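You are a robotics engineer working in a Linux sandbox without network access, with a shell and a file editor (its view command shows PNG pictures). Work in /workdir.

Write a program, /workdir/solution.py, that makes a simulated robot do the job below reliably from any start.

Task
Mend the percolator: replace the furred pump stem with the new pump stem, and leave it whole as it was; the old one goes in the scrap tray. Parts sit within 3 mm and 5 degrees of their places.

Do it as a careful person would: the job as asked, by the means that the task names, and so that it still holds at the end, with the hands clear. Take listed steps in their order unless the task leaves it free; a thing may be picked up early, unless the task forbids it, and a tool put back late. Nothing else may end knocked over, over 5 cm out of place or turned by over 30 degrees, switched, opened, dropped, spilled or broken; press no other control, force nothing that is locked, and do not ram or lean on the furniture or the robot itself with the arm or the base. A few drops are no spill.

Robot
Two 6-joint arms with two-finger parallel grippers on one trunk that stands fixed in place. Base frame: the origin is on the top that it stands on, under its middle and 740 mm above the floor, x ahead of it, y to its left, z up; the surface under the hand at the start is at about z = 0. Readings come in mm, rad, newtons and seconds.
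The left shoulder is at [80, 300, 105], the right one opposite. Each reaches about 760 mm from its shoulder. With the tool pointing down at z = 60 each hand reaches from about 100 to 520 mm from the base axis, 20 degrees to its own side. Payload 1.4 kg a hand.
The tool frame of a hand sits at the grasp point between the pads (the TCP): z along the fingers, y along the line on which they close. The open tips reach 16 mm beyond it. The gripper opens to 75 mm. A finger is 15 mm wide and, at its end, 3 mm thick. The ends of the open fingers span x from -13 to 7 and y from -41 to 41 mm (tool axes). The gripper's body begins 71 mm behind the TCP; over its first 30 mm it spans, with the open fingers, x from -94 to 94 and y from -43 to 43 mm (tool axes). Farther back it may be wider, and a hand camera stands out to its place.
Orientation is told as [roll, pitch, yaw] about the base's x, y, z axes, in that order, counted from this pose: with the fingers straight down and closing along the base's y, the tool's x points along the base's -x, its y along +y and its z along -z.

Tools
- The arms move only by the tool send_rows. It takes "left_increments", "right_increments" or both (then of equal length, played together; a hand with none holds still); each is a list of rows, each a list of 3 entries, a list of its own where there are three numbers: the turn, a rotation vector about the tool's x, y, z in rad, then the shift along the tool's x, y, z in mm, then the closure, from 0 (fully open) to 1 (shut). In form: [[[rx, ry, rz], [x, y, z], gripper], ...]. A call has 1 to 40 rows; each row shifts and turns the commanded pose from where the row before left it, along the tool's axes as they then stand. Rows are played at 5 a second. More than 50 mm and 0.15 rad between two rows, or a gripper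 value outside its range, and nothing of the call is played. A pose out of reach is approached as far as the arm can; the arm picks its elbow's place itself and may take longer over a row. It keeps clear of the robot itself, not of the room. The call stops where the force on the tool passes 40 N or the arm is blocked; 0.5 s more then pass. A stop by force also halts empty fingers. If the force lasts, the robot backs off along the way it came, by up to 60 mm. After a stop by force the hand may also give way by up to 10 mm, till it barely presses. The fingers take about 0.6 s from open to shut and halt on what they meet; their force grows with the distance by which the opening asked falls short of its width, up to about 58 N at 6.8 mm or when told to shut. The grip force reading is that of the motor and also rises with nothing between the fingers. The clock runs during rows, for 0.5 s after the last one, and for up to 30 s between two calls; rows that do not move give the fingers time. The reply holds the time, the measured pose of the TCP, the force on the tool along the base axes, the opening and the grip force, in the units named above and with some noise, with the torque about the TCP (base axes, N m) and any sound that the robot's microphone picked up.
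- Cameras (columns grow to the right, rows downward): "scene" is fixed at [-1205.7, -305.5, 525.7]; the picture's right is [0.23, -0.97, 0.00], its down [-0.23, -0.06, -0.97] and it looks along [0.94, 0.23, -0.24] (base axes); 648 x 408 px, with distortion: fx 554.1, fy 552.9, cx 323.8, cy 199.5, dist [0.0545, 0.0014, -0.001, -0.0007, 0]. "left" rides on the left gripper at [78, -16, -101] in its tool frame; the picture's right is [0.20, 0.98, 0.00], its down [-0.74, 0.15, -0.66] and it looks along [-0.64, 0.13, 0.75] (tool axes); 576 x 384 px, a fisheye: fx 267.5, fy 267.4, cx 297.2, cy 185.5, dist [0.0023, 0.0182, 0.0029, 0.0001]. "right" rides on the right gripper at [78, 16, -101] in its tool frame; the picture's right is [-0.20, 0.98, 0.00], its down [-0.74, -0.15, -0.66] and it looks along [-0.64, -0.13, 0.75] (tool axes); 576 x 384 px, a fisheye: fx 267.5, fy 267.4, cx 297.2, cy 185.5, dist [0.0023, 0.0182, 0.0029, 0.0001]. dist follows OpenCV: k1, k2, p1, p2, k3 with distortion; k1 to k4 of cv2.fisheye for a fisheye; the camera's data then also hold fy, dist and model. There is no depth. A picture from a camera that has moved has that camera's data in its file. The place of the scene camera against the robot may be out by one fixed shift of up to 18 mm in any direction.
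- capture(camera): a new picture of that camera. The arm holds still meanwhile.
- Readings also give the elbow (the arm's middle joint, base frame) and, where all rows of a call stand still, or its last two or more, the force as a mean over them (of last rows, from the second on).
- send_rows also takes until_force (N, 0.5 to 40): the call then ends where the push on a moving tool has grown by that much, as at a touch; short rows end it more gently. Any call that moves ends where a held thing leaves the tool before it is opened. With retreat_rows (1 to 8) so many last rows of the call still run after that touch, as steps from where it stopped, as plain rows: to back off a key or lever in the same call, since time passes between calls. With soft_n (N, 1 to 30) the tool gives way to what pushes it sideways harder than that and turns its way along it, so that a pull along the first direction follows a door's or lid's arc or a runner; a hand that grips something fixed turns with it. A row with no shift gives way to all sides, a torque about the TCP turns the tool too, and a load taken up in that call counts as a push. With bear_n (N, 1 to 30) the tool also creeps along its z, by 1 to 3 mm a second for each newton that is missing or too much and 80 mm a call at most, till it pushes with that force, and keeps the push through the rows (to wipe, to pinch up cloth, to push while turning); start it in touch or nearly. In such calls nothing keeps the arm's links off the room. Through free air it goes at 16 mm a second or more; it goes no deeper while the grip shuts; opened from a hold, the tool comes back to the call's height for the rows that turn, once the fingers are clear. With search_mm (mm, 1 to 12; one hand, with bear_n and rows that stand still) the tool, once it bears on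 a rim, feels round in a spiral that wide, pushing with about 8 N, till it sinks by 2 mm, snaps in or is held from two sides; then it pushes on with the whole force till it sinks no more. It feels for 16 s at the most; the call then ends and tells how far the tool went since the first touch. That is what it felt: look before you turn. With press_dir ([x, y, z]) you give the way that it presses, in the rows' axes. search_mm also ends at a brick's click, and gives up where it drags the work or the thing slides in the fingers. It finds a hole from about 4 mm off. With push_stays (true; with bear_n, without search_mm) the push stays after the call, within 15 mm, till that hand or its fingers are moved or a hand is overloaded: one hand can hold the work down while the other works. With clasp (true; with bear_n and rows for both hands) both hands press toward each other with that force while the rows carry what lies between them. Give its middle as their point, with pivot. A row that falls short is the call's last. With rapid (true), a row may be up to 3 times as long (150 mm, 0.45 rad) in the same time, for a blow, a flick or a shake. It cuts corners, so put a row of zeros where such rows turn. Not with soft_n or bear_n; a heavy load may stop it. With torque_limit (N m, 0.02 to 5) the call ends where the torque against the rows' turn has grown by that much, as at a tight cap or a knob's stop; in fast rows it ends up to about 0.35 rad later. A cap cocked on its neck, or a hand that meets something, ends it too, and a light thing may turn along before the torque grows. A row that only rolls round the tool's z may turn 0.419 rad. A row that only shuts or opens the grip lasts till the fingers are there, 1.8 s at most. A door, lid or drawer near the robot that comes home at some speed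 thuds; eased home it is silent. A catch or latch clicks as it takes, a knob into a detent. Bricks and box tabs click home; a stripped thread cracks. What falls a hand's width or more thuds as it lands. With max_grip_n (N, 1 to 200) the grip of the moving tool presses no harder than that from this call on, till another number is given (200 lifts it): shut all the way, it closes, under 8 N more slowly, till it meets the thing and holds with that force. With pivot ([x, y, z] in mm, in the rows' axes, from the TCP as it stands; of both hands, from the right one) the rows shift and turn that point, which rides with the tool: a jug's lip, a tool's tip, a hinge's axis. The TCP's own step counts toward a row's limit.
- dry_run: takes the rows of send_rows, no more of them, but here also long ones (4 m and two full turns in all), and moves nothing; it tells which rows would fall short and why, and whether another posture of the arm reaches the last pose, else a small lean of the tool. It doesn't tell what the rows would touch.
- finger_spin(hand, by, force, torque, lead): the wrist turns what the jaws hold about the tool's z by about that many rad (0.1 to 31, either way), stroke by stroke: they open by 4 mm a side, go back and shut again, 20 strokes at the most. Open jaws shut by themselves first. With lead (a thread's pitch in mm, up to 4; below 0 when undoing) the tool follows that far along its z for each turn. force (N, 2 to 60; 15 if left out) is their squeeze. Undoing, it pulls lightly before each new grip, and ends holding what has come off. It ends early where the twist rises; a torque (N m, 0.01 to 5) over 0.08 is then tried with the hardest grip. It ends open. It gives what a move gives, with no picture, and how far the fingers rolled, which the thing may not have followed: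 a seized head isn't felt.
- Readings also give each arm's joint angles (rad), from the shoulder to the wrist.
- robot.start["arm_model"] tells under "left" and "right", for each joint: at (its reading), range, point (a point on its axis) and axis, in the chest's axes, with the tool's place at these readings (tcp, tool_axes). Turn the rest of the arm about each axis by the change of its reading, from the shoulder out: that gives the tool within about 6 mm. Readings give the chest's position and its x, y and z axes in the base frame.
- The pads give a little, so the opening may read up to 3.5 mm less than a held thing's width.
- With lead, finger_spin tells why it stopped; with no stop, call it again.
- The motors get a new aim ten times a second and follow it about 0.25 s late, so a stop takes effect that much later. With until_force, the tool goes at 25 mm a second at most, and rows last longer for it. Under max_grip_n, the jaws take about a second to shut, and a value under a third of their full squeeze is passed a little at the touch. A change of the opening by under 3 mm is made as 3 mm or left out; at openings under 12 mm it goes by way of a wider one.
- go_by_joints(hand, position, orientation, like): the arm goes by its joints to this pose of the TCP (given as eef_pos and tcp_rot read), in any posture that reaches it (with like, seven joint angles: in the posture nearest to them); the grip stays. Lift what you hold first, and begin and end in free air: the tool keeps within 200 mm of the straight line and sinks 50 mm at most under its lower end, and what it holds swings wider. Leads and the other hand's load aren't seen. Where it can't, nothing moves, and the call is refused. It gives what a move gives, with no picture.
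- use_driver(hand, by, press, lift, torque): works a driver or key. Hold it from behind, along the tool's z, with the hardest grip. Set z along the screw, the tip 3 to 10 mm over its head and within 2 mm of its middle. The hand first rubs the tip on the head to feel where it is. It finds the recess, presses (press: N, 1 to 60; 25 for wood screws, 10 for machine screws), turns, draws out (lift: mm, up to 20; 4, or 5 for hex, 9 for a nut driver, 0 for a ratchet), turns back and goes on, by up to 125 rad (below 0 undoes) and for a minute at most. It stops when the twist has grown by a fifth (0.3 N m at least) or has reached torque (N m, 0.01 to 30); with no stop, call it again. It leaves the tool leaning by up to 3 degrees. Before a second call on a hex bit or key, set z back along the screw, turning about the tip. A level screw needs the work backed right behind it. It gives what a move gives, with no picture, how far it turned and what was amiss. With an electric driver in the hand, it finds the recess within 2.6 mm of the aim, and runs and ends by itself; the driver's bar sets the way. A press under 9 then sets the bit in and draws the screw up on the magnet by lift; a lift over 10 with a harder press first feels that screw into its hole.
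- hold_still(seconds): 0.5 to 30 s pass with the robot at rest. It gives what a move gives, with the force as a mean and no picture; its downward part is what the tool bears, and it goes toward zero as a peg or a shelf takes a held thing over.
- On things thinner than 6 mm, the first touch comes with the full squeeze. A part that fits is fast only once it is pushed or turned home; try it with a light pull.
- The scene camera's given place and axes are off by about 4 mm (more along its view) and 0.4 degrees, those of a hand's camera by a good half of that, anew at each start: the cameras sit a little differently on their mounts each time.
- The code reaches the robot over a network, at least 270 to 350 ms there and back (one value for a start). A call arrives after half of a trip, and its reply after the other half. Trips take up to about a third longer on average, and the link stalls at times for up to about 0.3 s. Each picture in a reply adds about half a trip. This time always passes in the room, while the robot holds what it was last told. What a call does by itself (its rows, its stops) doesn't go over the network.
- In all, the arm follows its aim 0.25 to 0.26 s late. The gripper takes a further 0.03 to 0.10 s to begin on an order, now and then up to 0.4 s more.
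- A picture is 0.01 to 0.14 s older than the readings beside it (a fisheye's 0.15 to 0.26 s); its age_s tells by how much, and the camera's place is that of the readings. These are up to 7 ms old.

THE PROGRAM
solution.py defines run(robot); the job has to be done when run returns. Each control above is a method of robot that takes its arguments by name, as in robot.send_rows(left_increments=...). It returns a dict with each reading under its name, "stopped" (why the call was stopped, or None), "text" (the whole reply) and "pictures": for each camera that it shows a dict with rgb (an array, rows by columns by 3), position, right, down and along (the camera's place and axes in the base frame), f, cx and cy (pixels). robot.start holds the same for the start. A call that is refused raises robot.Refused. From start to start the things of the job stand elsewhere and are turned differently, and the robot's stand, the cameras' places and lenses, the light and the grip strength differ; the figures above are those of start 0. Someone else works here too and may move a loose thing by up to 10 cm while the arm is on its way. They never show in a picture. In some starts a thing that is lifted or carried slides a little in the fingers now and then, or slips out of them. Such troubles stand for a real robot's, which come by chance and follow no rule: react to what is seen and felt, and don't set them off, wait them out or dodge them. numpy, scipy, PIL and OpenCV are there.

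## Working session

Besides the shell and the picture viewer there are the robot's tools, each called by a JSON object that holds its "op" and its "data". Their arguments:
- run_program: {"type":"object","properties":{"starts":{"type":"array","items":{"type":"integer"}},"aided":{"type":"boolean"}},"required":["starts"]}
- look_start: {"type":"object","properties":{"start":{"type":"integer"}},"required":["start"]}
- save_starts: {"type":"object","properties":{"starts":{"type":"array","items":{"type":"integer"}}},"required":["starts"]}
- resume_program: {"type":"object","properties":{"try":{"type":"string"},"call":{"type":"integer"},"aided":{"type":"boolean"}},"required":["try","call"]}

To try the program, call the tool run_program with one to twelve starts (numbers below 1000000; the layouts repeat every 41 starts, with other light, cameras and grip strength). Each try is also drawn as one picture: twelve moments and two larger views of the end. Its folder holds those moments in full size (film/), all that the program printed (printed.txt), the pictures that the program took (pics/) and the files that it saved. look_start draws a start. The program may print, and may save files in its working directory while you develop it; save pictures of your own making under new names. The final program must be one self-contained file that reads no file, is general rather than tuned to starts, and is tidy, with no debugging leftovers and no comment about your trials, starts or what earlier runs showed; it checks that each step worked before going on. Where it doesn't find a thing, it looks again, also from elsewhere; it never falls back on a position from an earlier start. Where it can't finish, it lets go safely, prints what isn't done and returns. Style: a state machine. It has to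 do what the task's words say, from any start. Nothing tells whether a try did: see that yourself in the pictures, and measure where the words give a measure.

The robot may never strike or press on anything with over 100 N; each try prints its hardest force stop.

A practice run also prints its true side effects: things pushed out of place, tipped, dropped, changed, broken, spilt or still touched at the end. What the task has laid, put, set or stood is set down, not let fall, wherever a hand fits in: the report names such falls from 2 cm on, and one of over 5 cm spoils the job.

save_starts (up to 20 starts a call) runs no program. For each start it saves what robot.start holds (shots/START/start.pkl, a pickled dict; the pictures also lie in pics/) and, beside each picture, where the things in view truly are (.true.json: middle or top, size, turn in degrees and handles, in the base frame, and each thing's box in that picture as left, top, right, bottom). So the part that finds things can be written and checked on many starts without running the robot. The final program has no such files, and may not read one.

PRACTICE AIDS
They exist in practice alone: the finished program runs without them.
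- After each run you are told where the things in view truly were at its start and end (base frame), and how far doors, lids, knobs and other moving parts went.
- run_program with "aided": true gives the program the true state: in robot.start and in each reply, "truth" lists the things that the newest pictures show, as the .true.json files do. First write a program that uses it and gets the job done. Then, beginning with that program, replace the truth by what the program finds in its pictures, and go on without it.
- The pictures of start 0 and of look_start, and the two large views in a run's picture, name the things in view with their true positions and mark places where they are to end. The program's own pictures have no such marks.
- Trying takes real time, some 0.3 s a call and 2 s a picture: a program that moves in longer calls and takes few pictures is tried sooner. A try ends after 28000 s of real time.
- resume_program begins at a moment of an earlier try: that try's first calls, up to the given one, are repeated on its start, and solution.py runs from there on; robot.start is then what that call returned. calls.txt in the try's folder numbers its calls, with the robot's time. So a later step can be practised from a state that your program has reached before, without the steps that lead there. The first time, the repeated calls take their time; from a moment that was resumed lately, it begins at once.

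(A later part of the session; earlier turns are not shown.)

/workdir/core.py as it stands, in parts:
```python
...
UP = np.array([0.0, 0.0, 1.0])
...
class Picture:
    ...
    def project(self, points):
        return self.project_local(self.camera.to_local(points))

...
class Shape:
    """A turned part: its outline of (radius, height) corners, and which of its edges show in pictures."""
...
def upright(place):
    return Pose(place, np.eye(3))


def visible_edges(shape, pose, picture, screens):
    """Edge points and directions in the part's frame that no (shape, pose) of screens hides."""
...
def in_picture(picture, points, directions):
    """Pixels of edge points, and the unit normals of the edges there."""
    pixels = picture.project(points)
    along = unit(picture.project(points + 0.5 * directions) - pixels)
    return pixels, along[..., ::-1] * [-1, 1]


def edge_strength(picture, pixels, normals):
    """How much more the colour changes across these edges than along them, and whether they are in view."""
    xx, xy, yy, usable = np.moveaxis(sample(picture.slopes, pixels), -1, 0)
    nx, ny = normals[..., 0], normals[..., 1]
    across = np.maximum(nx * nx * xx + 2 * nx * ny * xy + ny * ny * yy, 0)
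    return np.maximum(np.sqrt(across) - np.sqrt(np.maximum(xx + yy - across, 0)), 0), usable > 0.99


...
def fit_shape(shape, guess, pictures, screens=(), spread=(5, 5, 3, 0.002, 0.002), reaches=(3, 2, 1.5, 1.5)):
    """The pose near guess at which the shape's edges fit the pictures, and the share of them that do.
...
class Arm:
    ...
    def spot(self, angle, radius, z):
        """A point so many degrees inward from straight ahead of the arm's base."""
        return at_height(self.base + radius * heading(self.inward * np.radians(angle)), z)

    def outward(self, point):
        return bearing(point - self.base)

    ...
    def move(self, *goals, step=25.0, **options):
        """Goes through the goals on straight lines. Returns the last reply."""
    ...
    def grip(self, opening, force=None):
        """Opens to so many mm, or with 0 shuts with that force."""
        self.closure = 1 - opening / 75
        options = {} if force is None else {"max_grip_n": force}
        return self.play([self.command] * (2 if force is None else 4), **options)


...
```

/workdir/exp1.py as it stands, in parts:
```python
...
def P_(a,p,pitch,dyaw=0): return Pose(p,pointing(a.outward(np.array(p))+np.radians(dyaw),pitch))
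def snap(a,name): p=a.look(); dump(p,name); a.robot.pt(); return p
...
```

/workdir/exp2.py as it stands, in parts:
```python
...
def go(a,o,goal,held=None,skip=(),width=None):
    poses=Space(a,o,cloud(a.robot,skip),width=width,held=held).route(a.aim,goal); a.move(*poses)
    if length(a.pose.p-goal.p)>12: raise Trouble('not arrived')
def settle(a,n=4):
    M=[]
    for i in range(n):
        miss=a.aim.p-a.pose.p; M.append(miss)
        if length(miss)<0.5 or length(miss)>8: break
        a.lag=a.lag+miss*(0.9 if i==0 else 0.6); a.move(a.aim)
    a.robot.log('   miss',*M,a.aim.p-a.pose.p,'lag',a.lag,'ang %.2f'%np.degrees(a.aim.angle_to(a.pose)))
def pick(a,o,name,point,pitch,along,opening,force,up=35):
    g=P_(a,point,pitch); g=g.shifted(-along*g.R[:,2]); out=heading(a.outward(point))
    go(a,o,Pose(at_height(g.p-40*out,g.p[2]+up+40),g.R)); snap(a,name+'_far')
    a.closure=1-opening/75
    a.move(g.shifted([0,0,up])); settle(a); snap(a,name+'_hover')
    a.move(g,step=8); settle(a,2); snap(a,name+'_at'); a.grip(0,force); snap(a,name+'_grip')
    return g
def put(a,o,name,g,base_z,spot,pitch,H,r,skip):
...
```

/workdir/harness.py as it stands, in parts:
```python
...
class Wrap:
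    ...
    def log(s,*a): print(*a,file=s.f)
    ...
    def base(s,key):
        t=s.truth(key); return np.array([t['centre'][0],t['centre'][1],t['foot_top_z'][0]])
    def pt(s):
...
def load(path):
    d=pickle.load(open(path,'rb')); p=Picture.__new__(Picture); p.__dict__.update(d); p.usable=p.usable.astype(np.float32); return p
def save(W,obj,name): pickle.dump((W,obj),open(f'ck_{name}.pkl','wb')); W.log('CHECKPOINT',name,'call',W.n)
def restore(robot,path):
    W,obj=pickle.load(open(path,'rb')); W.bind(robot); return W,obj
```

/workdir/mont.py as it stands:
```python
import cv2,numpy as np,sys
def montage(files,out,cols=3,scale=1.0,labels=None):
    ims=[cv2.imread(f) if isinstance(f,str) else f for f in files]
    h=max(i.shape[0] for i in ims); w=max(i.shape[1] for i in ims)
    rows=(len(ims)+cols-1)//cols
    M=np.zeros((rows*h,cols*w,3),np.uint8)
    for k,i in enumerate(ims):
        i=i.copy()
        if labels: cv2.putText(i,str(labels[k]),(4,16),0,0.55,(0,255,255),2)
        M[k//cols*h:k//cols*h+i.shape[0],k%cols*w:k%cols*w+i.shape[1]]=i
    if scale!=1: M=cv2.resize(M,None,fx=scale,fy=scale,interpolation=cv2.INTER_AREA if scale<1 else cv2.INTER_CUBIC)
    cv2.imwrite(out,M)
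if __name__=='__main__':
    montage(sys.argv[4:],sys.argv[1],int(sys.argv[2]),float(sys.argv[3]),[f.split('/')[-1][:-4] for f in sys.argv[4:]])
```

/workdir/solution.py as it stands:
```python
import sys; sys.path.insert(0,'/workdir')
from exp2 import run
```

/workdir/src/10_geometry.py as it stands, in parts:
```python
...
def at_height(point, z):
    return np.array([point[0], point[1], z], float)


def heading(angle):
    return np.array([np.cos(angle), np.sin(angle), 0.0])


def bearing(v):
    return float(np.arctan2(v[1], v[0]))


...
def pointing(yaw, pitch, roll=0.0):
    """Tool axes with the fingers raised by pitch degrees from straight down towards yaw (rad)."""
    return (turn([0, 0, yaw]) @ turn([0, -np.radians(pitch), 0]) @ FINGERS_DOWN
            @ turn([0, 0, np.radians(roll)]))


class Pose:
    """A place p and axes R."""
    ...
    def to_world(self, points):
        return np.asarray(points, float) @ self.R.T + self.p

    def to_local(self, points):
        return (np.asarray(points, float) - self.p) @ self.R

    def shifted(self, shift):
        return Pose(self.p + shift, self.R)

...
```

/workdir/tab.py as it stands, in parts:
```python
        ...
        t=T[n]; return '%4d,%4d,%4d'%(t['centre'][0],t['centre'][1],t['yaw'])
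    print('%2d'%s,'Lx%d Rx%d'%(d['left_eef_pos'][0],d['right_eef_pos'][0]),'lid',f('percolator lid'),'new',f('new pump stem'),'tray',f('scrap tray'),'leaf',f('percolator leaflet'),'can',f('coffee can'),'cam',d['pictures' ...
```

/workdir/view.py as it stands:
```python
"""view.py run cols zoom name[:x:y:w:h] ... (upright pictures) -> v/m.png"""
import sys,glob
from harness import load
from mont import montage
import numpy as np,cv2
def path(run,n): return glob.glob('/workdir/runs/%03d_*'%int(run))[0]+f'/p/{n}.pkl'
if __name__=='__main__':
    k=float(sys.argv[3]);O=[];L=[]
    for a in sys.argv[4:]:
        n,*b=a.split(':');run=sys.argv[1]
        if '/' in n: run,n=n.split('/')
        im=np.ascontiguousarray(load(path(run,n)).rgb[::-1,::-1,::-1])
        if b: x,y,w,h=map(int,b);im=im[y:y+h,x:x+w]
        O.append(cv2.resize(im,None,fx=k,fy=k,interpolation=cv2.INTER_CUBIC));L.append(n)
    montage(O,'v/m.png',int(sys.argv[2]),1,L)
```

```bash
cd /workdir && cat > lg.sh <<'E'
#!/bin/bash
# lg.sh run [from] [n]
f=$(ls -d /workdir/runs/$(printf %03d $1)_*)/log.txt
grep -v "capture\|   T " $f | tail -n +${2:-1} | head -${3:-200} | cut -c1-${4:-220}
E
chmod +x lg.sh; ./lg.sh 14 | grep -v "send . 1  t" ; grep "   T " runs/014*/log.txt | tail -4; python view.py 14 4 0.68 h_hover h_grip side0 lid_side spr_side bas_at bas_grip bas_held bas_side bas_over bas_put bas_put3 old_far old_grip old_held old_side
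```

```text
handle (-15, 40) 23.5
45 send r 33  t 78.8 [388.3, 38.6, 134.6] F [-2.7, -1.4, -1.2] w 45.0 0.0
47 send r 6  t 81.5 [373.6, 76.6, 90.3] F [0.2, -0.5, 0.2] w 45.0 0.1
   miss [ 1.2 -0.1 -2.2] [ 0.4 -0.   0.2] [ 0.4 -0.   0.2] lag [ 1.1 -0.1 -2. ] ang 0.39
50 send r 4 {'max_grip_n': 30} t 85.8 [374.0, 76.5, 87.0] F [-0.5, 0.4, 2.0] w 15.0 25.4
52 send l 10  t 89.1 [281.9, 165.6, 230.6] F [0.2, 0.3, -0.1] w 75.0 0.1
54 send l 3  t 91.1 [316.1, 144.7, 191.4] F [-1.1, 0.3, -0.4] w 60.0 0.0
   miss [ 1.1 -0.  -0. ] [-0.2 -0.3  1.1] [-0.2 -0.4  1. ] [-0.6  0.4 -0. ] [-0.6  0.4  0. ] lag [ 0.3 -0.3  1.2] ang 0.20
60 send l 4  t 97.4 [317.2, 144.1, 162.9] F [1.0, -0.7, 2.1] w 60.0 0.1
   miss [ 0.3  0.4 -1.5] [-0.2 -0.2 -0.6] [-0.2 -0.2 -0.6] lag [ 0.4 -0.1 -0.5] ang 0.20
64 send l 4 {'max_grip_n': 30} t 103.0 [323.1, 149.6, 165.3] F [-0.5, 3.9, 7.3] w 28.8 26.4 heard: pop
66 send l 8  t 105.9 [318.0, 145.4, 176.3] F [-1.8, 1.0, -1.2] w 28.8 27.1
68 send r 2  t 107.9 [374.4, 76.5, 87.2] F [1.0, 0.0, 0.6] w 45.0 0.0
69 send r 3  t 109.3 [389.8, 39.2, 130.5] F [-0.8, -0.1, -1.2] w 45.0 0.1
70 send r 20  t 114.2 [244.0, 28.7, 190.1] F [0.6, 1.1, 0.8] w 75.0 0.1
72 send l 6  t 116.7 [316.5, 145.7, 231.1] F [-0.2, -0.6, -1.9] w 28.8 26.4
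75 send l 30  t 124.5 [230.0, 488.8, 53.3] F [0.9, -0.4, 0.4] w 28.8 26.4
77 send l 7 {'until_force': 4} t 126.7 [229.9, 489.5, 45.7] F [0.4, -0.4, -1.1] w 28.8 26.3 stopped in row 4 (left hand): the force on the tool changed by as much as was asked; the commanded pose now lies on the row's li
   touch dz 3.8995854252391595
78 send l 2  t 128.1 [230.8, 490.2, 46.9] F [1.1, -0.3, 0.5] w 44.7 0.0
79 send l 2  t 129.3 [230.1, 488.5, 84.8] F [-0.3, 0.1, -0.9] w 44.7 0.1
81 send l 2  t 131.0 [209.0, 467.8, 123.7] F [0.3, 0.3, -0.9] w 74.7 0.0
83 send l 6  t 133.6 [235.8, 495.3, 120.5] F [0.0, -0.5, -0.8] w 74.7 0.0
85 send l 20  t 139.0 [276.8, 168.9, 217.6] F [0.1, 0.2, -0.7] w 74.7 0.1
87 send l 3  t 141.0 [311.4, 148.3, 178.4] F [-0.8, -0.1, 1.3] w 49.8 0.0
   miss [ 1.1 -1.   0.2] [-0.3  0.2  1. ] [-0.2  0.2  0.8] [-0.9 -0.2  0.1] [ 0.3  0.  -0.4] lag [ 0.7 -0.8  0.8] ang 0.08
93 send l 5  t 147.5 [312.6, 147.1, 144.9] F [0.2, 0.1, 0.5] w 45.0 0.1
   miss [ 0.3  0.  -1.3] [ 0.   0.6 -0.8] [0.6 0.2 0.1] lag [ 0.9 -0.4 -0.8] ang 0.17
97 send l 4 {'max_grip_n': 20} t 153.3 [313.5, 147.9, 143.7] F [0.7, 0.0, 0.2] w 19.8 16.6
99 send l 6  t 155.9 [313.3, 148.4, 197.5] F [-0.4, 0.9, -1.5] w 19.8 16.3
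102 send l 22  t 162.1 [301.3, 372.1, 39.8] F [0.5, 0.0, -0.9] w 19.8 16.1
104 send l 7 {'until_force': 4} t 164.8 [303.1, 371.5, 27.6] F [-0.2, 0.4, 0.2] w 19.8 16.5 stopped in row 7 (left hand): the force on the tool changed by as much as was asked; the commanded pose now lies on the row's li
   touch dz -0.43650847320719066
105 send l 2  t 166.2 [302.4, 371.8, 27.7] F [0.5, 0.5, -0.3] w 45.0 0.1
106 send l 2  t 167.4 [303.2, 369.4, 66.2] F [1.2, 0.2, 0.7] w 45.0 0.0
108 send l 2  t 169.1 [272.5, 363.5, 107.1] F [-0.4, -0.1, -0.3] w 75.0 0.0
110 send l 6  t 171.5 [312.3, 374.4, 101.8] F [-0.7, -0.2, -0.9] w 75.0 0.0
CHECKPOINT spr call 111
112 send l 19  t 176.7 [280.2, 167.8, 207.4] F [1.2, -1.2, 0.7] w 75.0 0.1
114 send l 3  t 178.6 [314.6, 146.3, 168.1] F [-1.3, 0.8, 0.3] w 60.0 0.2
   miss [-0.4  0.1  0.9] [-1.2 -0.   0.5] [-0.3  0.5  0.4] [ 0.1  0.1 -0.1] [ 0.1  0.1 -0.1] lag [-0.3 -0.   0.5] ang 0.10
119 send l 6  t 184.2 [313.3, 145.9, 124.2] F [0.2, -0.3, 1.7] w 36.0 0.1
   miss [ 1.4  0.1 -0.2] [ 0.8 -0.5  0.7] [-0.1 -0.3 -0.1] lag [ 1.4 -0.2  0.7] ang 0.18
123 send l 4 {'max_grip_n': 25} t 189.6 [315.7, 146.5, 125.0] F [-0.2, -0.2, -0.2] w 12.6 21.6
125 send l 9  t 192.8 [313.4, 146.3, 212.2] F [0.8, 0.9, -0.7] w 12.6 21.3
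128 send l 20  t 198.8 [430.4, 336.3, 61.5] F [1.1, -0.6, 0.5] w 12.6 21.5
130 send l 7 {'until_force': 4} t 201.6 [430.5, 335.1, 47.7] F [0.9, 0.3, 0.6] w 12.6 21.2 stopped in row 7 (left hand): the force on the tool changed by as much as was asked; the commanded pose now lies on the row's lin
   touch dz -2.024238096505492
131 send l 2  t 203.0 [430.5, 335.0, 47.8] F [0.6, -0.2, 0.3] w 44.7 0.1
132 send l 2  t 204.2 [431.2, 333.6, 86.3] F [-1.1, -0.6, -0.8] w 44.7 0.1
134 send l 2  t 205.9 [399.3, 330.8, 126.8] F [1.3, 0.1, 0.1] w 74.7 0.1
136 send l 5  t 208.3 [439.0, 334.1, 125.7] F [-2.1, -1.1, 0.5] w 74.7 0.1
CHECKPOINT bas call 137
138 send l 18  t 213.4 [281.5, 166.3, 217.9] F [1.0, -0.8, 1.1] w 74.7 0.0
140 send l 3  t 215.3 [315.4, 145.4, 179.8] F [0.2, -0.4, -0.2] w 54.6 0.1
   miss [-0.3  0.4 -2. ] [-0.   0.4  0.6] [0.2 0.3 0.8] [ 0.2  0.6 -0.1] [-0.6 -0.2  0.1] lag [ 1.3  0.9 -0.3] ang 0.37
146 send l 5  t 222.0 [314.9, 145.8, 143.8] F [-0.2, -0.2, 0.6] w 35.7 0.1
   miss [ 0.5 -0.2 -1. ] [-0.5 -0.3  0.2] [-0.5 -0.2  0.2] lag [ 1.5  0.6 -1. ] ang 0.47
150 send l 4 {'max_grip_n': 30} t 227.5 [317.0, 146.7, 142.6] F [0.0, 0.1, -0.6] w 6.0 28.0
152 send l 15  t 231.8 [314.1, 147.2, 282.5] F [-0.9, -0.3, -1.9] w 6.0 28.9
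155 send l 18  t 235.4 [203.8, 94.4, 281.4] F [3.8, 3.4, -1.5] w 6.0 28.2 left hand out of reach, approached as far as the arm can: row 9 (row 9: the arm would meet the other arm; short by 23.0 mm and 0.087 rad)
   T percopot [329.0, 148.0] [0.0, 125.0] t0 | newstem [216.0, -125.0] [0.0, 137.0] t0 | percolid [237.0, 479.0] [0.0, 47.0] t0 | scraptray [400.0, -200.0] [0.0, 28.0] t0 | spreaplat [314.0, 369.0] [0.0, 15.0] t0 | furrestem [325.0, 152.0] [4.0, 141.0] t0 | grounbask [439.0, 334.0] [0.0, 40.0] t0 | baskespri [324.0, 152.0] [59.0, 75.0] t0
   T percopot [329.0, 148.0] [0.0, 125.0] t0 | newstem [216.0, -125.0] [0.0, 137.0] t0 | percolid [237.0, 479.0] [0.0, 47.0] t0 | scraptray [400.0, -200.0] [0.0, 28.0] t0 | spreaplat [314.0, 369.0] [0.0, 15.0] t0 | furrestem [324.0, 151.0] [5.0, 143.0] t1 | grounbask [439.0, 334.0] [0.0, 40.0] t0 | baskespri [324.0, 152.0] [59.0, 75.0] t0
   T percopot [329.0, 148.0] [0.0, 125.0] t0 | newstem [216.0, -125.0] [0.0, 137.0] t0 | percolid [237.0, 479.0] [0.0, 47.0] t0 | scraptray [400.0, -200.0] [0.0, 28.0] t0 | spreaplat [314.0, 369.0] [0.0, 15.0] t0 | furrestem [320.0, 149.0] [145.0, 283.0] t1 | grounbask [439.0, 334.0] [0.0, 40.0] t0 | baskespri [320.0, 148.0] [201.0, 217.0] t1
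   T percopot [329.0, 148.0] [0.0, 125.0] t0 | newstem [216.0, -125.0] [0.0, 137.0] t0 | percolid [237.0, 479.0] [0.0, 47.0] t0 | scraptray [400.0, -200.0] [0.0, 28.0] t0 | spreaplat [314.0, 369.0] [0.0, 15.0] t0 | furrestem [320.0, 149.0] [145.0, 283.0] t1 | grounbask [439.0, 334.0] [0.0, 40.0] t0 | baskespri [320.0, 148.0] [201.0, 217.0] t1
```

View /workdir/v/m.png

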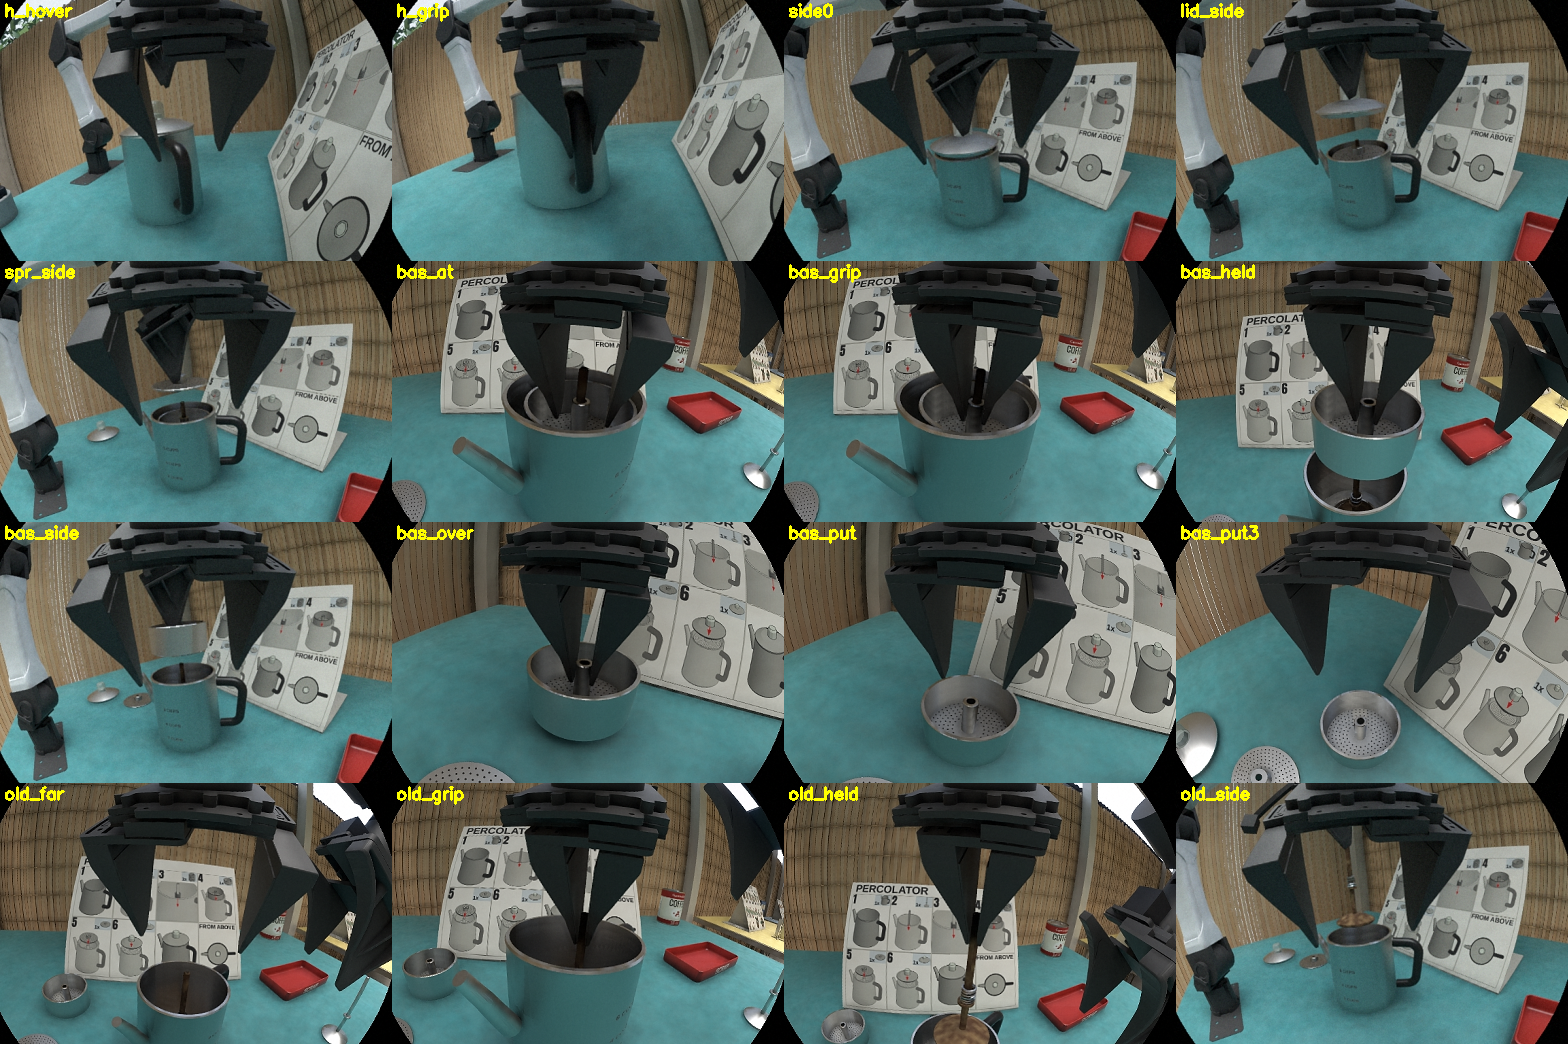

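```bash
cd /workdir && cat > exp3.py <<'E'
from exp2 import *
def run(robot):
    W,(L,R)=restore(robot,'/workdir/runs/014_start6/ck_bas.pkl')
    p=R.spot(-10,220,220); go(R,L,P_(R,p,22))
    pot=at_height(W.base('furred'),0)
    g=pick(L,R,'old',pot+[0,0,130],33,4,36,30)
    A=L.spot(68,270,0)
    put(L,R,'old',g,4,A,33,275,30,('furred','spring')); save(W,(L,R),'old')
    for i,(back,z,pitch) in enumerate([(0,200,18),(-40,165,5),(-50,200,15),(60,215,25)]):
        p=pot-back*heading(L.outward(pot)); go(L,R,P_(L,at_height(p,z),pitch)); snap(L,'empty%d'%i)
    B=at_height(W.base('new pump'),0); A=at_height(W.base('furred'),0)
    for n,X in (('A',A),('B',B)):
        for i,(back,z,pitch,dy) in enumerate([(60,150,22,0),(45,90,35,0),(30,160,38,0),(40,90,20,30)]):
            p=X-back*heading(L.outward(X)+np.radians(dy)); go(L,R,Pose(at_height(p,z),pointing(L.outward(X)+np.radians(dy),pitch))); snap(L,n+'%d'%i)
    g=P_(L,A+[0,0,63],38); g=g.shifted(-8*g.R[:,2]); out=heading(L.outward(A))
    go(L,R,g.shifted(-85*out),width=75); L.closure=1-40/75; L.move(g.shifted(-25*out)); settle(L); snap(L,'spg_pre')
    L.move(g,step=8); settle(L,2); snap(L,'spg_at'); save(W,(L,R),'spg_at'); L.grip(0,12); snap(L,'spg_grip')
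    L.move(g.shifted([0,0,50]),step=8); snap(L,'spg_mid'); L.move(g.shifted([0,0,105]),step=8); snap(L,'spg_held'); save(W,(L,R),'spg_held')
E
sed -i 's/exp2/exp3/' solution.py
```

```text
(no output)
```

{"op": "resume_program", "data": {"try": "runs/014_start6", "call": 137, "aided": true}}

```text
start 6: the program crashed; ended at 287 s after 50 calls; force stops 0; side effects: none; picture: runs/015_start6/film.png
truly, at the start (base frame, mm): percolator pot middle [321.0, 145.0, 63.0], turned -55.0 degrees; new pump stem middle [216.0, -125.0, 69.0], turned 72.0 degrees; percolator lid middle [318.0, 150.0, 143.0], turned -55.0 degrees; perc scrap top [400.0, -200.0, 4.0], turned -90.0 degrees; scrap tray middle [400.0, -200.0, 14.0], turned -90.0 degrees; percolator leaflet middle [588.0, 142.0, 133.0], turned -98.0 degrees; coffee can middle [720.0, -400.0, 70.0], turned -100.0 degrees
truly, at the end (base frame, mm): percolator pot middle [329.0, 148.0, 63.0], turned -62.0 degrees; new pump stem middle [216.0, -125.0, 69.0], turned 72.0 degrees; basket spring middle [164.0, 48.0, 63.0], turned -120.0 degrees; grounds basket middle [439.0, 334.0, 20.0], turned -20.0 degrees; percolator lid middle [237.0, 479.0, 24.0], turned 11.0 degrees; furred pump stem middle [164.0, 47.0, 69.0], turned -100.0 degrees; perc scrap top [400.0, -200.0, 4.0], turned -90.0 degrees; scrap tray middle [400.0, -200.0, 14.0], turned -90.0 degrees; percolator leaflet middle [588.0, 142.0, 133.0], turned -98.0 degrees
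Traceback (most recent call last):
  File "/workdir/exp3.py", line 16, in run
    go(L,R,g.shifted(-85*out),width=75); L.closure=1-40/75; L.move(g.shifted(-25*out)); settle(L); snap(L,'spg_pre')
    ~~^^^^^^^^^^^^^^^^^^^^^^^^^^^^^^^^^
  File "/workdir/exp2.py", line 17, in go
    if length(a.pose.p-goal.p)>12: raise Trouble('not arrived')
                                   ^^^^^^^^^^^^^^^^^^^^^^^^^^^^
core.Trouble: not arrived
```

```bash
cd /workdir && ./lg.sh 15 | tail -3;  python view.py 15 4 0.68 old_over old_put old_put2 old_put3 empty0 empty1 empty2 empty3 A0 A1 A2 A3 B0 B1 B2 B3
```

```text
183 send l 4  t 280.2 [200.2, -110.3, 172.9] F [-0.6, 0.5, -1.1] w 75.0 0.1
185 send l 7  t 283.1 [178.3, -113.3, 98.8] F [-0.3, 1.5, -0.3] w 75.0 0.0
187 send l 13  t 287.0 [129.3, 94.3, 85.4] F [-0.3, -3.0, 2.0] w 75.0 0.0 left hand out of reach, approached as far as the arm can: row 13 (row 13: the arm would meet the robot's body; short by 19.0 mm and 0.052 rad)
```

View /workdir/v/m.png

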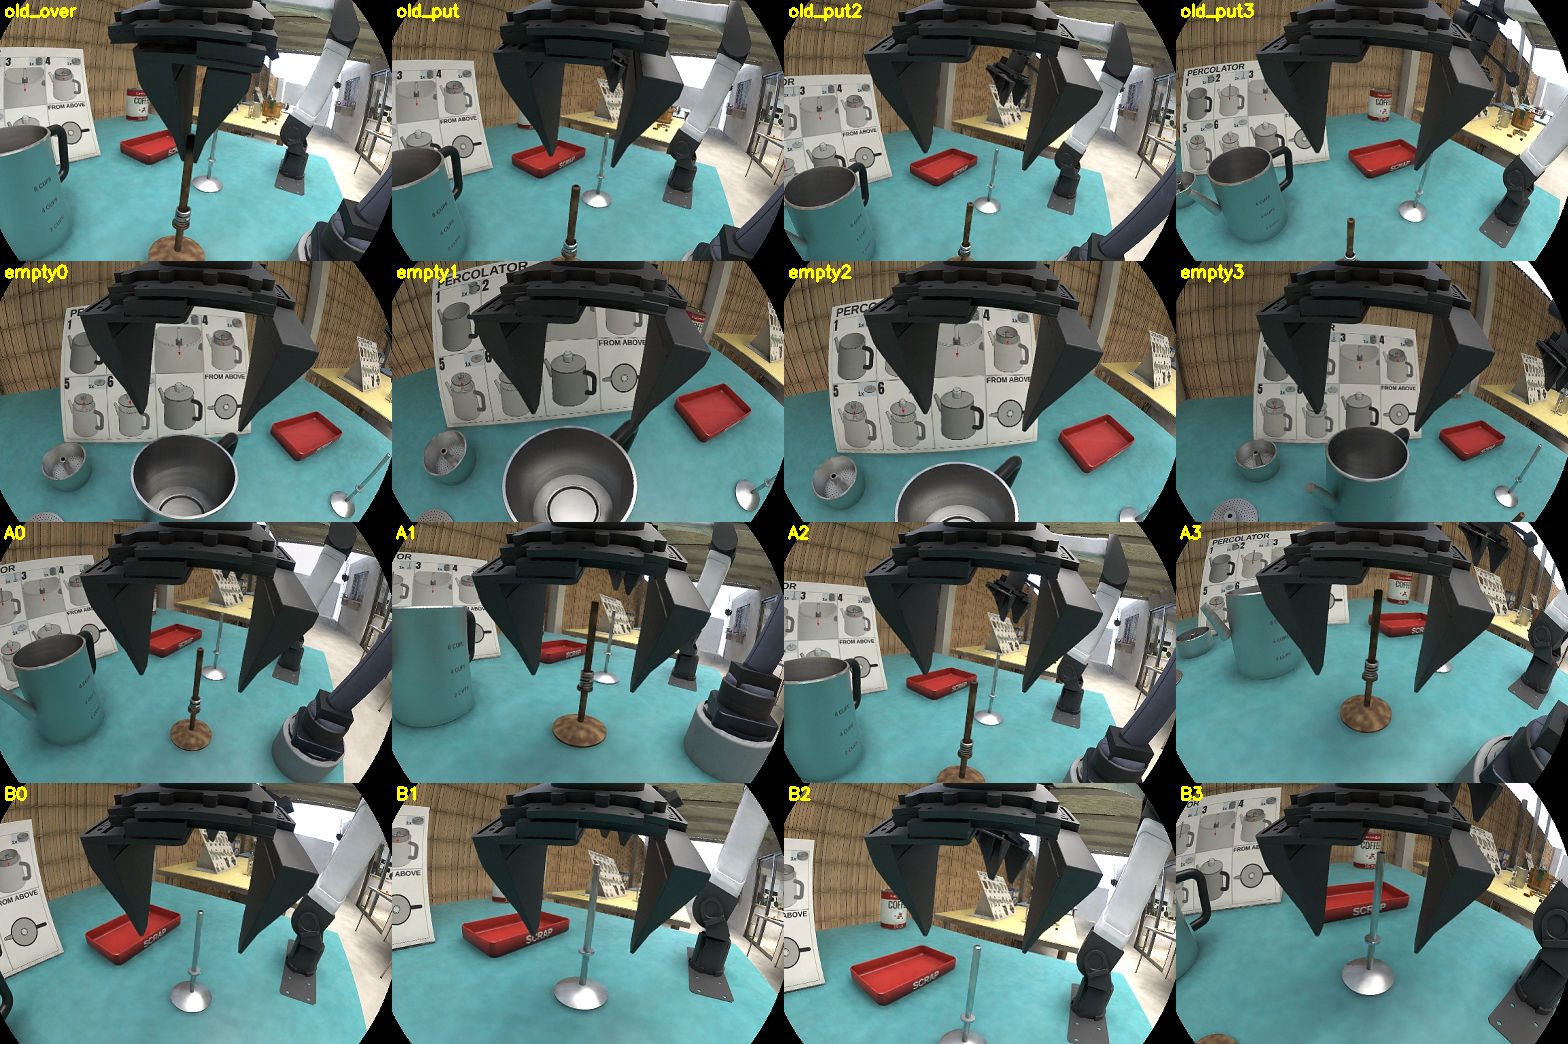

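```bash
cd /workdir && python view.py 15 4 3 A1:230:100:130:130 A1:230:210:130:130 B1:220:110:130:130 B1:220:215:130:130 empty1:200:254:130:130 empty0:200:254:130:130 14/bas_put:210:225:130:130 14/bas_put3:205:235:130:130 14/spr_put:220:225:130:130 14/bas_held:215:145:130:130 14/spr_held:215:160:130:130 14/bas_hover:215:210:130:130
```

```text
(no output)
```

View /workdir/v/m.png

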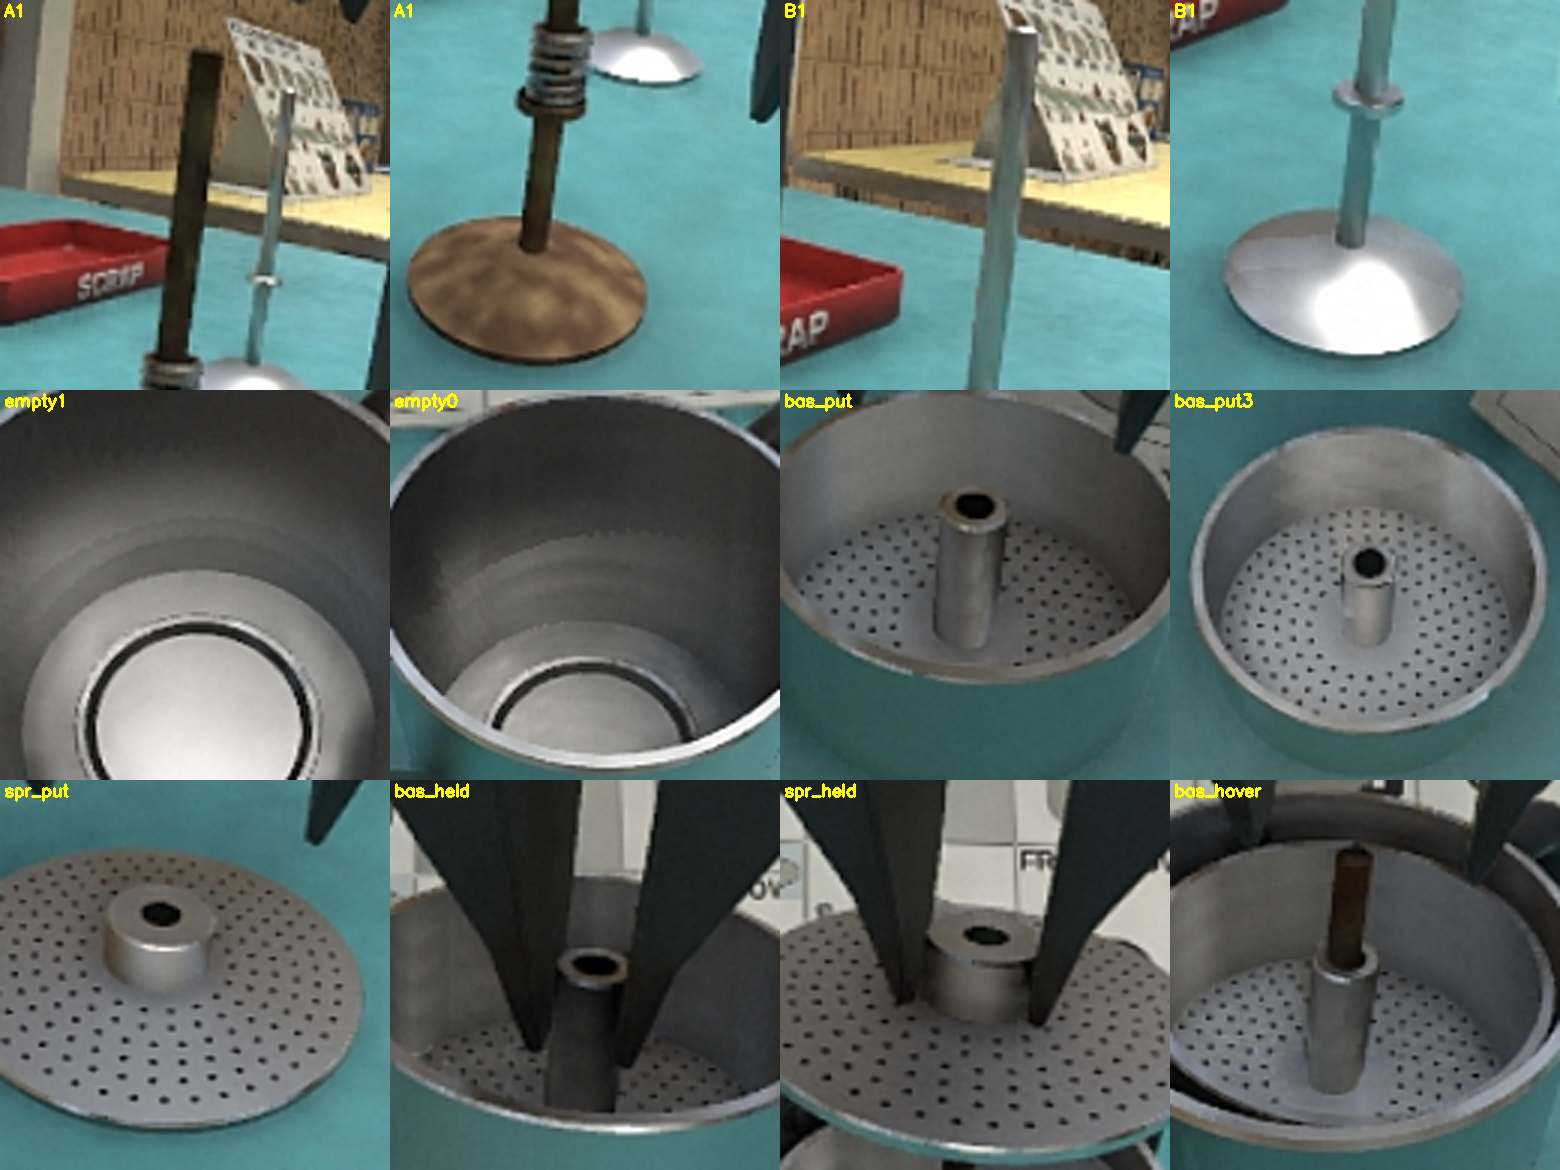

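```bash
cd /workdir && cat > dims.py <<'E'
from harness import *
from view import path
from mont import montage
def P(run,*names): return [load(path(run,n)) for n in names]
def tb(p,key):
    t=[t for n,t in p.T.items() if key in n][0]; return np.array([*t['centre'][:2],t['foot_top_z'][0]],float)
def draw(p,items,k=4,size=130,centre=None):
    im=p.rgb[:,:,::-1]; sh,pose=items[0]
    c=p.project(pose.to_world([0,0,sh.height/2]) if centre is None else centre)
    x0=int(np.clip(c[0]-size/2,0,576-size));y0=int(np.clip(c[1]-size/2,0,384-size))
    im=cv2.resize(np.ascontiguousarray(im[y0:y0+size,x0:x0+size]),None,fx=k,fy=k,interpolation=cv2.INTER_CUBIC)
    for i,(sh,pose) in enumerate(items):
        pts,_=visible_edges(sh,pose,p,[it for j,it in enumerate(items) if j!=i])
        for u in p.project(pose.to_world(pts)): cv2.circle(im,tuple(((u-[x0,y0]+.5)*k*8-4).astype(int).tolist()),8,[(0,0,255),(0,255,255),(255,0,255),(0,255,0)][i%4],-1,cv2.LINE_AA,3)
    return np.ascontiguousarray(im[::-1,::-1])
def heat(pics,poses,R,Z,arc):
    H=np.zeros((len(Z),len(R)));N=H.copy()
    for p,pose in zip(pics,poses):
        a=bearing(pose.to_local(p.camera.p))+np.radians(arc)
        o=np.stack([np.cos(a),np.sin(a),0*a],1);d=np.stack([-np.sin(a),np.cos(a),0*a],1)
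        pts=R[None,:,None,None]*o+Z[:,None,None,None]*UP
        s,u=edge_strength(p,*in_picture(p,pose.to_world(pts),np.broadcast_to(d@pose.R.T,pts.shape)))
        H+=(u*s/(s+6)).sum(2);N+=u.sum(2)
    return H/(N+1)
def peaks(H,R,Z,n=10):
    m=(ndimage.maximum_filter(H,9)==H); i,j=np.nonzero(m); o=np.argsort(-H[i,j])[:n]
    return ' '.join('(%.1f,%.1f):%.2f'%(R[j[k]],Z[i[k]],H[i[k],j[k]]) for k in o)
if __name__=='__main__':
    sets={'stemA':(Shape([(0,0),(30,0),(30,2),(3.5,13),(3.5,137)],[(30,2)],[(3.5,75,3.5,135)]),P(15,'A0','A1','A3'),'furred',0,(35,140)),
     'stemB':(Shape([(0,0),(30,0),(30,2),(3.5,13),(3.5,137)],[(30,2)],[(3.5,75,3.5,135)]),P(15,'B0','B1','B3'),'new pump',0,(35,140)),
     'basket':(Shape([(0,0),(43.5,0),(43.5,40)],[(43.5,40)]),P(14,'bas_put','bas_put2','bas_put3'),'grounds',0,(50,45)),
     'spreader':(Shape([(0,0),(44,0),(44,2)],[(44,2)]),P(14,'spr_put','spr_put2','spr_put3'),'spreader',0,(50,20)),
     'lid':(Shape([(0,0),(54,0),(54,7)],[(54,7)]),P(14,'lid_put','lid_put2','lid_put3'),'lid',0,(60,50)),
     'pot':(Shape([(0,0),(58,0),(53.5,125)],[(53.5,125)]),P(15,'empty0','empty1','empty2','empty3','A0','A2','old_put3'),'percolator pot',1,(62,130))}
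    O=[]
    for name,(sh,pics,key,ispot,(rm,zm)) in sets.items():
        g=tb(pics[-1],key)
        if ispot: g=g-6*heading(np.radians(-62))
        pose,q=fit_shape(sh,upright(g),pics,reaches=(6,4,3,2,1.5,1.5))
        each=[fit_shape(sh,pose,[p],spread=(1,1,.3,.002,.002))[0] for p in pics]
        print(name,'%.2f'%q,pose.p-g,[e.p-pose.p for e in each])
        R=np.arange(1,rm,.2);Z=np.arange(-4,zm,.2);row=[]
        for nm,arc in (('all',np.linspace(0,360,48,endpoint=False)),('near',np.linspace(-95,95,32)),('far',np.linspace(85,275,32))):
            H=heat(pics,each,R,Z,arc);print('  ',nm,peaks(H,R,Z,8))
            row.append(cv2.applyColorMap((H[::-1]*400).clip(0,255).astype(np.uint8),cv2.COLORMAP_INFERNO))
        im=np.zeros((730,930,3),np.uint8);r=np.hstack(row);im[-r.shape[0]:,:r.shape[1]]=r;O.append(im)
    montage(O,'v/m.png',3,0.55,list(sets))
E
python dims.py
```

```text
stemA 0.87 [-1.7  1.6  3.2] [array([-1.3,  1.2,  0.2]), array([ 0.2, -0.1, -0.3]), array([ 0.4, -0.3, -0.1])]
   all (30.2,2.0):0.61 (8.4,51.8):0.54 (3.2,135.6):0.51 (4.4,69.6):0.50 (1.0,137.6):0.47 (1.0,133.8):0.44 (5.6,63.4):0.44 (4.2,62.8):0.43
   near (3.2,12.6):0.67 (30.2,0.0):0.65 (4.2,69.4):0.65 (30.2,2.2):0.64 (8.0,51.6):0.59 (5.6,63.4):0.53 (4.4,63.0):0.52 (1.2,134.4):0.50
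   far (3.2,136.0):0.66 (2.8,132.8):0.64 (30.2,1.8):0.57 (8.2,52.2):0.54 (6.4,61.8):0.43 (5.6,69.2):0.41 (1.0,61.2):0.38 (1.0,67.0):0.37
stemB 0.75 [-3.  -0.1  1.4] [array([ 0.4,  0.5, -0. ]), array([-0.2, -0.1,  0.1]), array([-0.2,  0. ,  0.2])]
   all (1.8,134.2):0.62 (2.4,136.4):0.57 (30.2,2.2):0.55 (3.2,12.4):0.38 (8.2,52.8):0.33 (1.0,9.4):0.33 (2.8,48.2):0.26 (1.0,50.4):0.24
   near (30.0,1.8):0.67 (3.0,12.0):0.63 (1.6,134.0):0.63 (1.0,136.0):0.45 (2.4,136.4):0.44 (6.8,52.2):0.42 (1.0,138.4):0.37 (3.6,54.0):0.37
   far (1.8,134.4):0.68 (2.6,136.4):0.66 (30.4,1.6):0.42 (1.0,132.8):0.29 (8.4,52.8):0.29 (15.0,106.8):0.26 (13.4,107.0):0.26 (11.0,107.4):0.26
basket 0.65 [ 1.   1.1 -4.8] [array([ 0.8, -0.5, -0.7]), array([ 0.4, -0.2, -0.3]), array([-0.1,  0. ,  0.2])]
   all (3.4,40.6):0.61 (43.2,40.0):0.60 (1.0,44.0):0.36 (1.2,35.2):0.35 (1.0,37.2):0.33 (1.0,32.2):0.26 (30.0,20.4):0.23 (27.8,18.2):0.23
   near (43.0,39.6):0.64 (3.2,40.2):0.61 (4.6,41.0):0.60 (1.2,35.0):0.40 (7.0,1.6):0.31 (34.0,25.8):0.31 (27.0,15.8):0.30 (30.0,20.8):0.30
   far (2.8,41.2):0.61 (4.4,40.4):0.59 (43.8,39.0):0.58 (9.0,29.0):0.29 (1.0,35.0):0.27 (10.2,36.0):0.26 (5.8,33.8):0.23 (7.6,19.6):0.23
spreader 0.80 [ 1.8  0.5 -1.5] [array([ 0. , -1.3,  0.3]), array([ 0.3, -0. , -0.2]), array([-0.2,  0.7, -0.5])]
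   all (4.0,14.6):0.84 (44.0,2.0):0.62 (10.2,14.6):0.41 (1.0,17.6):0.36 (1.4,11.4):0.35 (1.0,6.4):0.31 (2.4,9.0):0.29 (39.8,5.8):0.27
   near (4.0,14.6):0.84 (44.0,2.0):0.68 (10.6,14.8):0.40 (10.6,13.2):0.37 (1.0,7.0):0.34 (3.6,10.0):0.34 (11.8,3.6):0.27 (10.0,0.4):0.27
   far (3.8,14.8):0.83 (44.0,2.0):0.54 (10.2,14.6):0.44 (1.4,5.0):0.31 (10.8,9.8):0.30 (2.4,19.8):0.27 (1.0,11.0):0.26 (8.6,4.8):0.25
lid 0.91 [1.7 0.6 1.2] [array([ 0.2, -0.1,  0.1]), array([-0. , -0. , -0.1]), array([-0.3,  0.3, -0.2])]
   all (54.0,7.0):0.58 (11.2,45.2):0.49 (10.0,27.2):0.41 (14.2,19.4):0.38 (11.4,19.0):0.34 (12.8,17.0):0.32 (8.6,24.8):0.28 (4.2,32.6):0.18
   near (54.0,7.2):0.67 (9.8,27.0):0.41 (14.4,22.4):0.41 (14.4,19.6):0.40 (11.2,45.4):0.37 (11.6,19.4):0.36 (15.2,33.4):0.26 (3.4,20.2):0.22
   far (11.4,44.8):0.63 (54.0,7.0):0.48 (10.8,26.2):0.41 (14.0,19.6):0.37 (12.0,18.0):0.35 (15.0,16.0):0.32 (9.8,21.0):0.27 (4.0,32.8):0.22
pot 0.63 [-0.6 -0.3 -2.4] [array([ 0.3, -0.5, -0.8]), array([-0.5, -0.1, -0.7]), array([-0.5, -0.1, -0.5]), array([ 1. ,  0.4, -0.2]), array([ 1.4, -0.3,  0.1]), array([0.6, 1.3, 0.5]), array([ 0.5,  1.1, -0.1])]
   all (50.4,126.0):0.77 (53.2,124.8):0.68 (56.4,-2.2):0.26 (57.0,-4.0):0.26 (1.0,105.0):0.24 (54.0,3.4):0.23 (34.2,6.2):0.23 (33.0,9.4):0.23
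   near (50.6,126.4):0.77 (50.8,124.0):0.69 (53.4,125.0):0.67 (41.8,120.0):0.27 (56.8,-1.6):0.23 (2.4,105.8):0.23 (56.8,-3.4):0.23 (55.2,88.0):0.21
   far (50.2,125.8):0.78 (53.4,124.6):0.68 (34.4,5.4):0.32 (33.8,6.8):0.32 (35.4,2.2):0.31 (32.6,10.6):0.31 (28.6,22.8):0.31 (31.0,13.8):0.30
```

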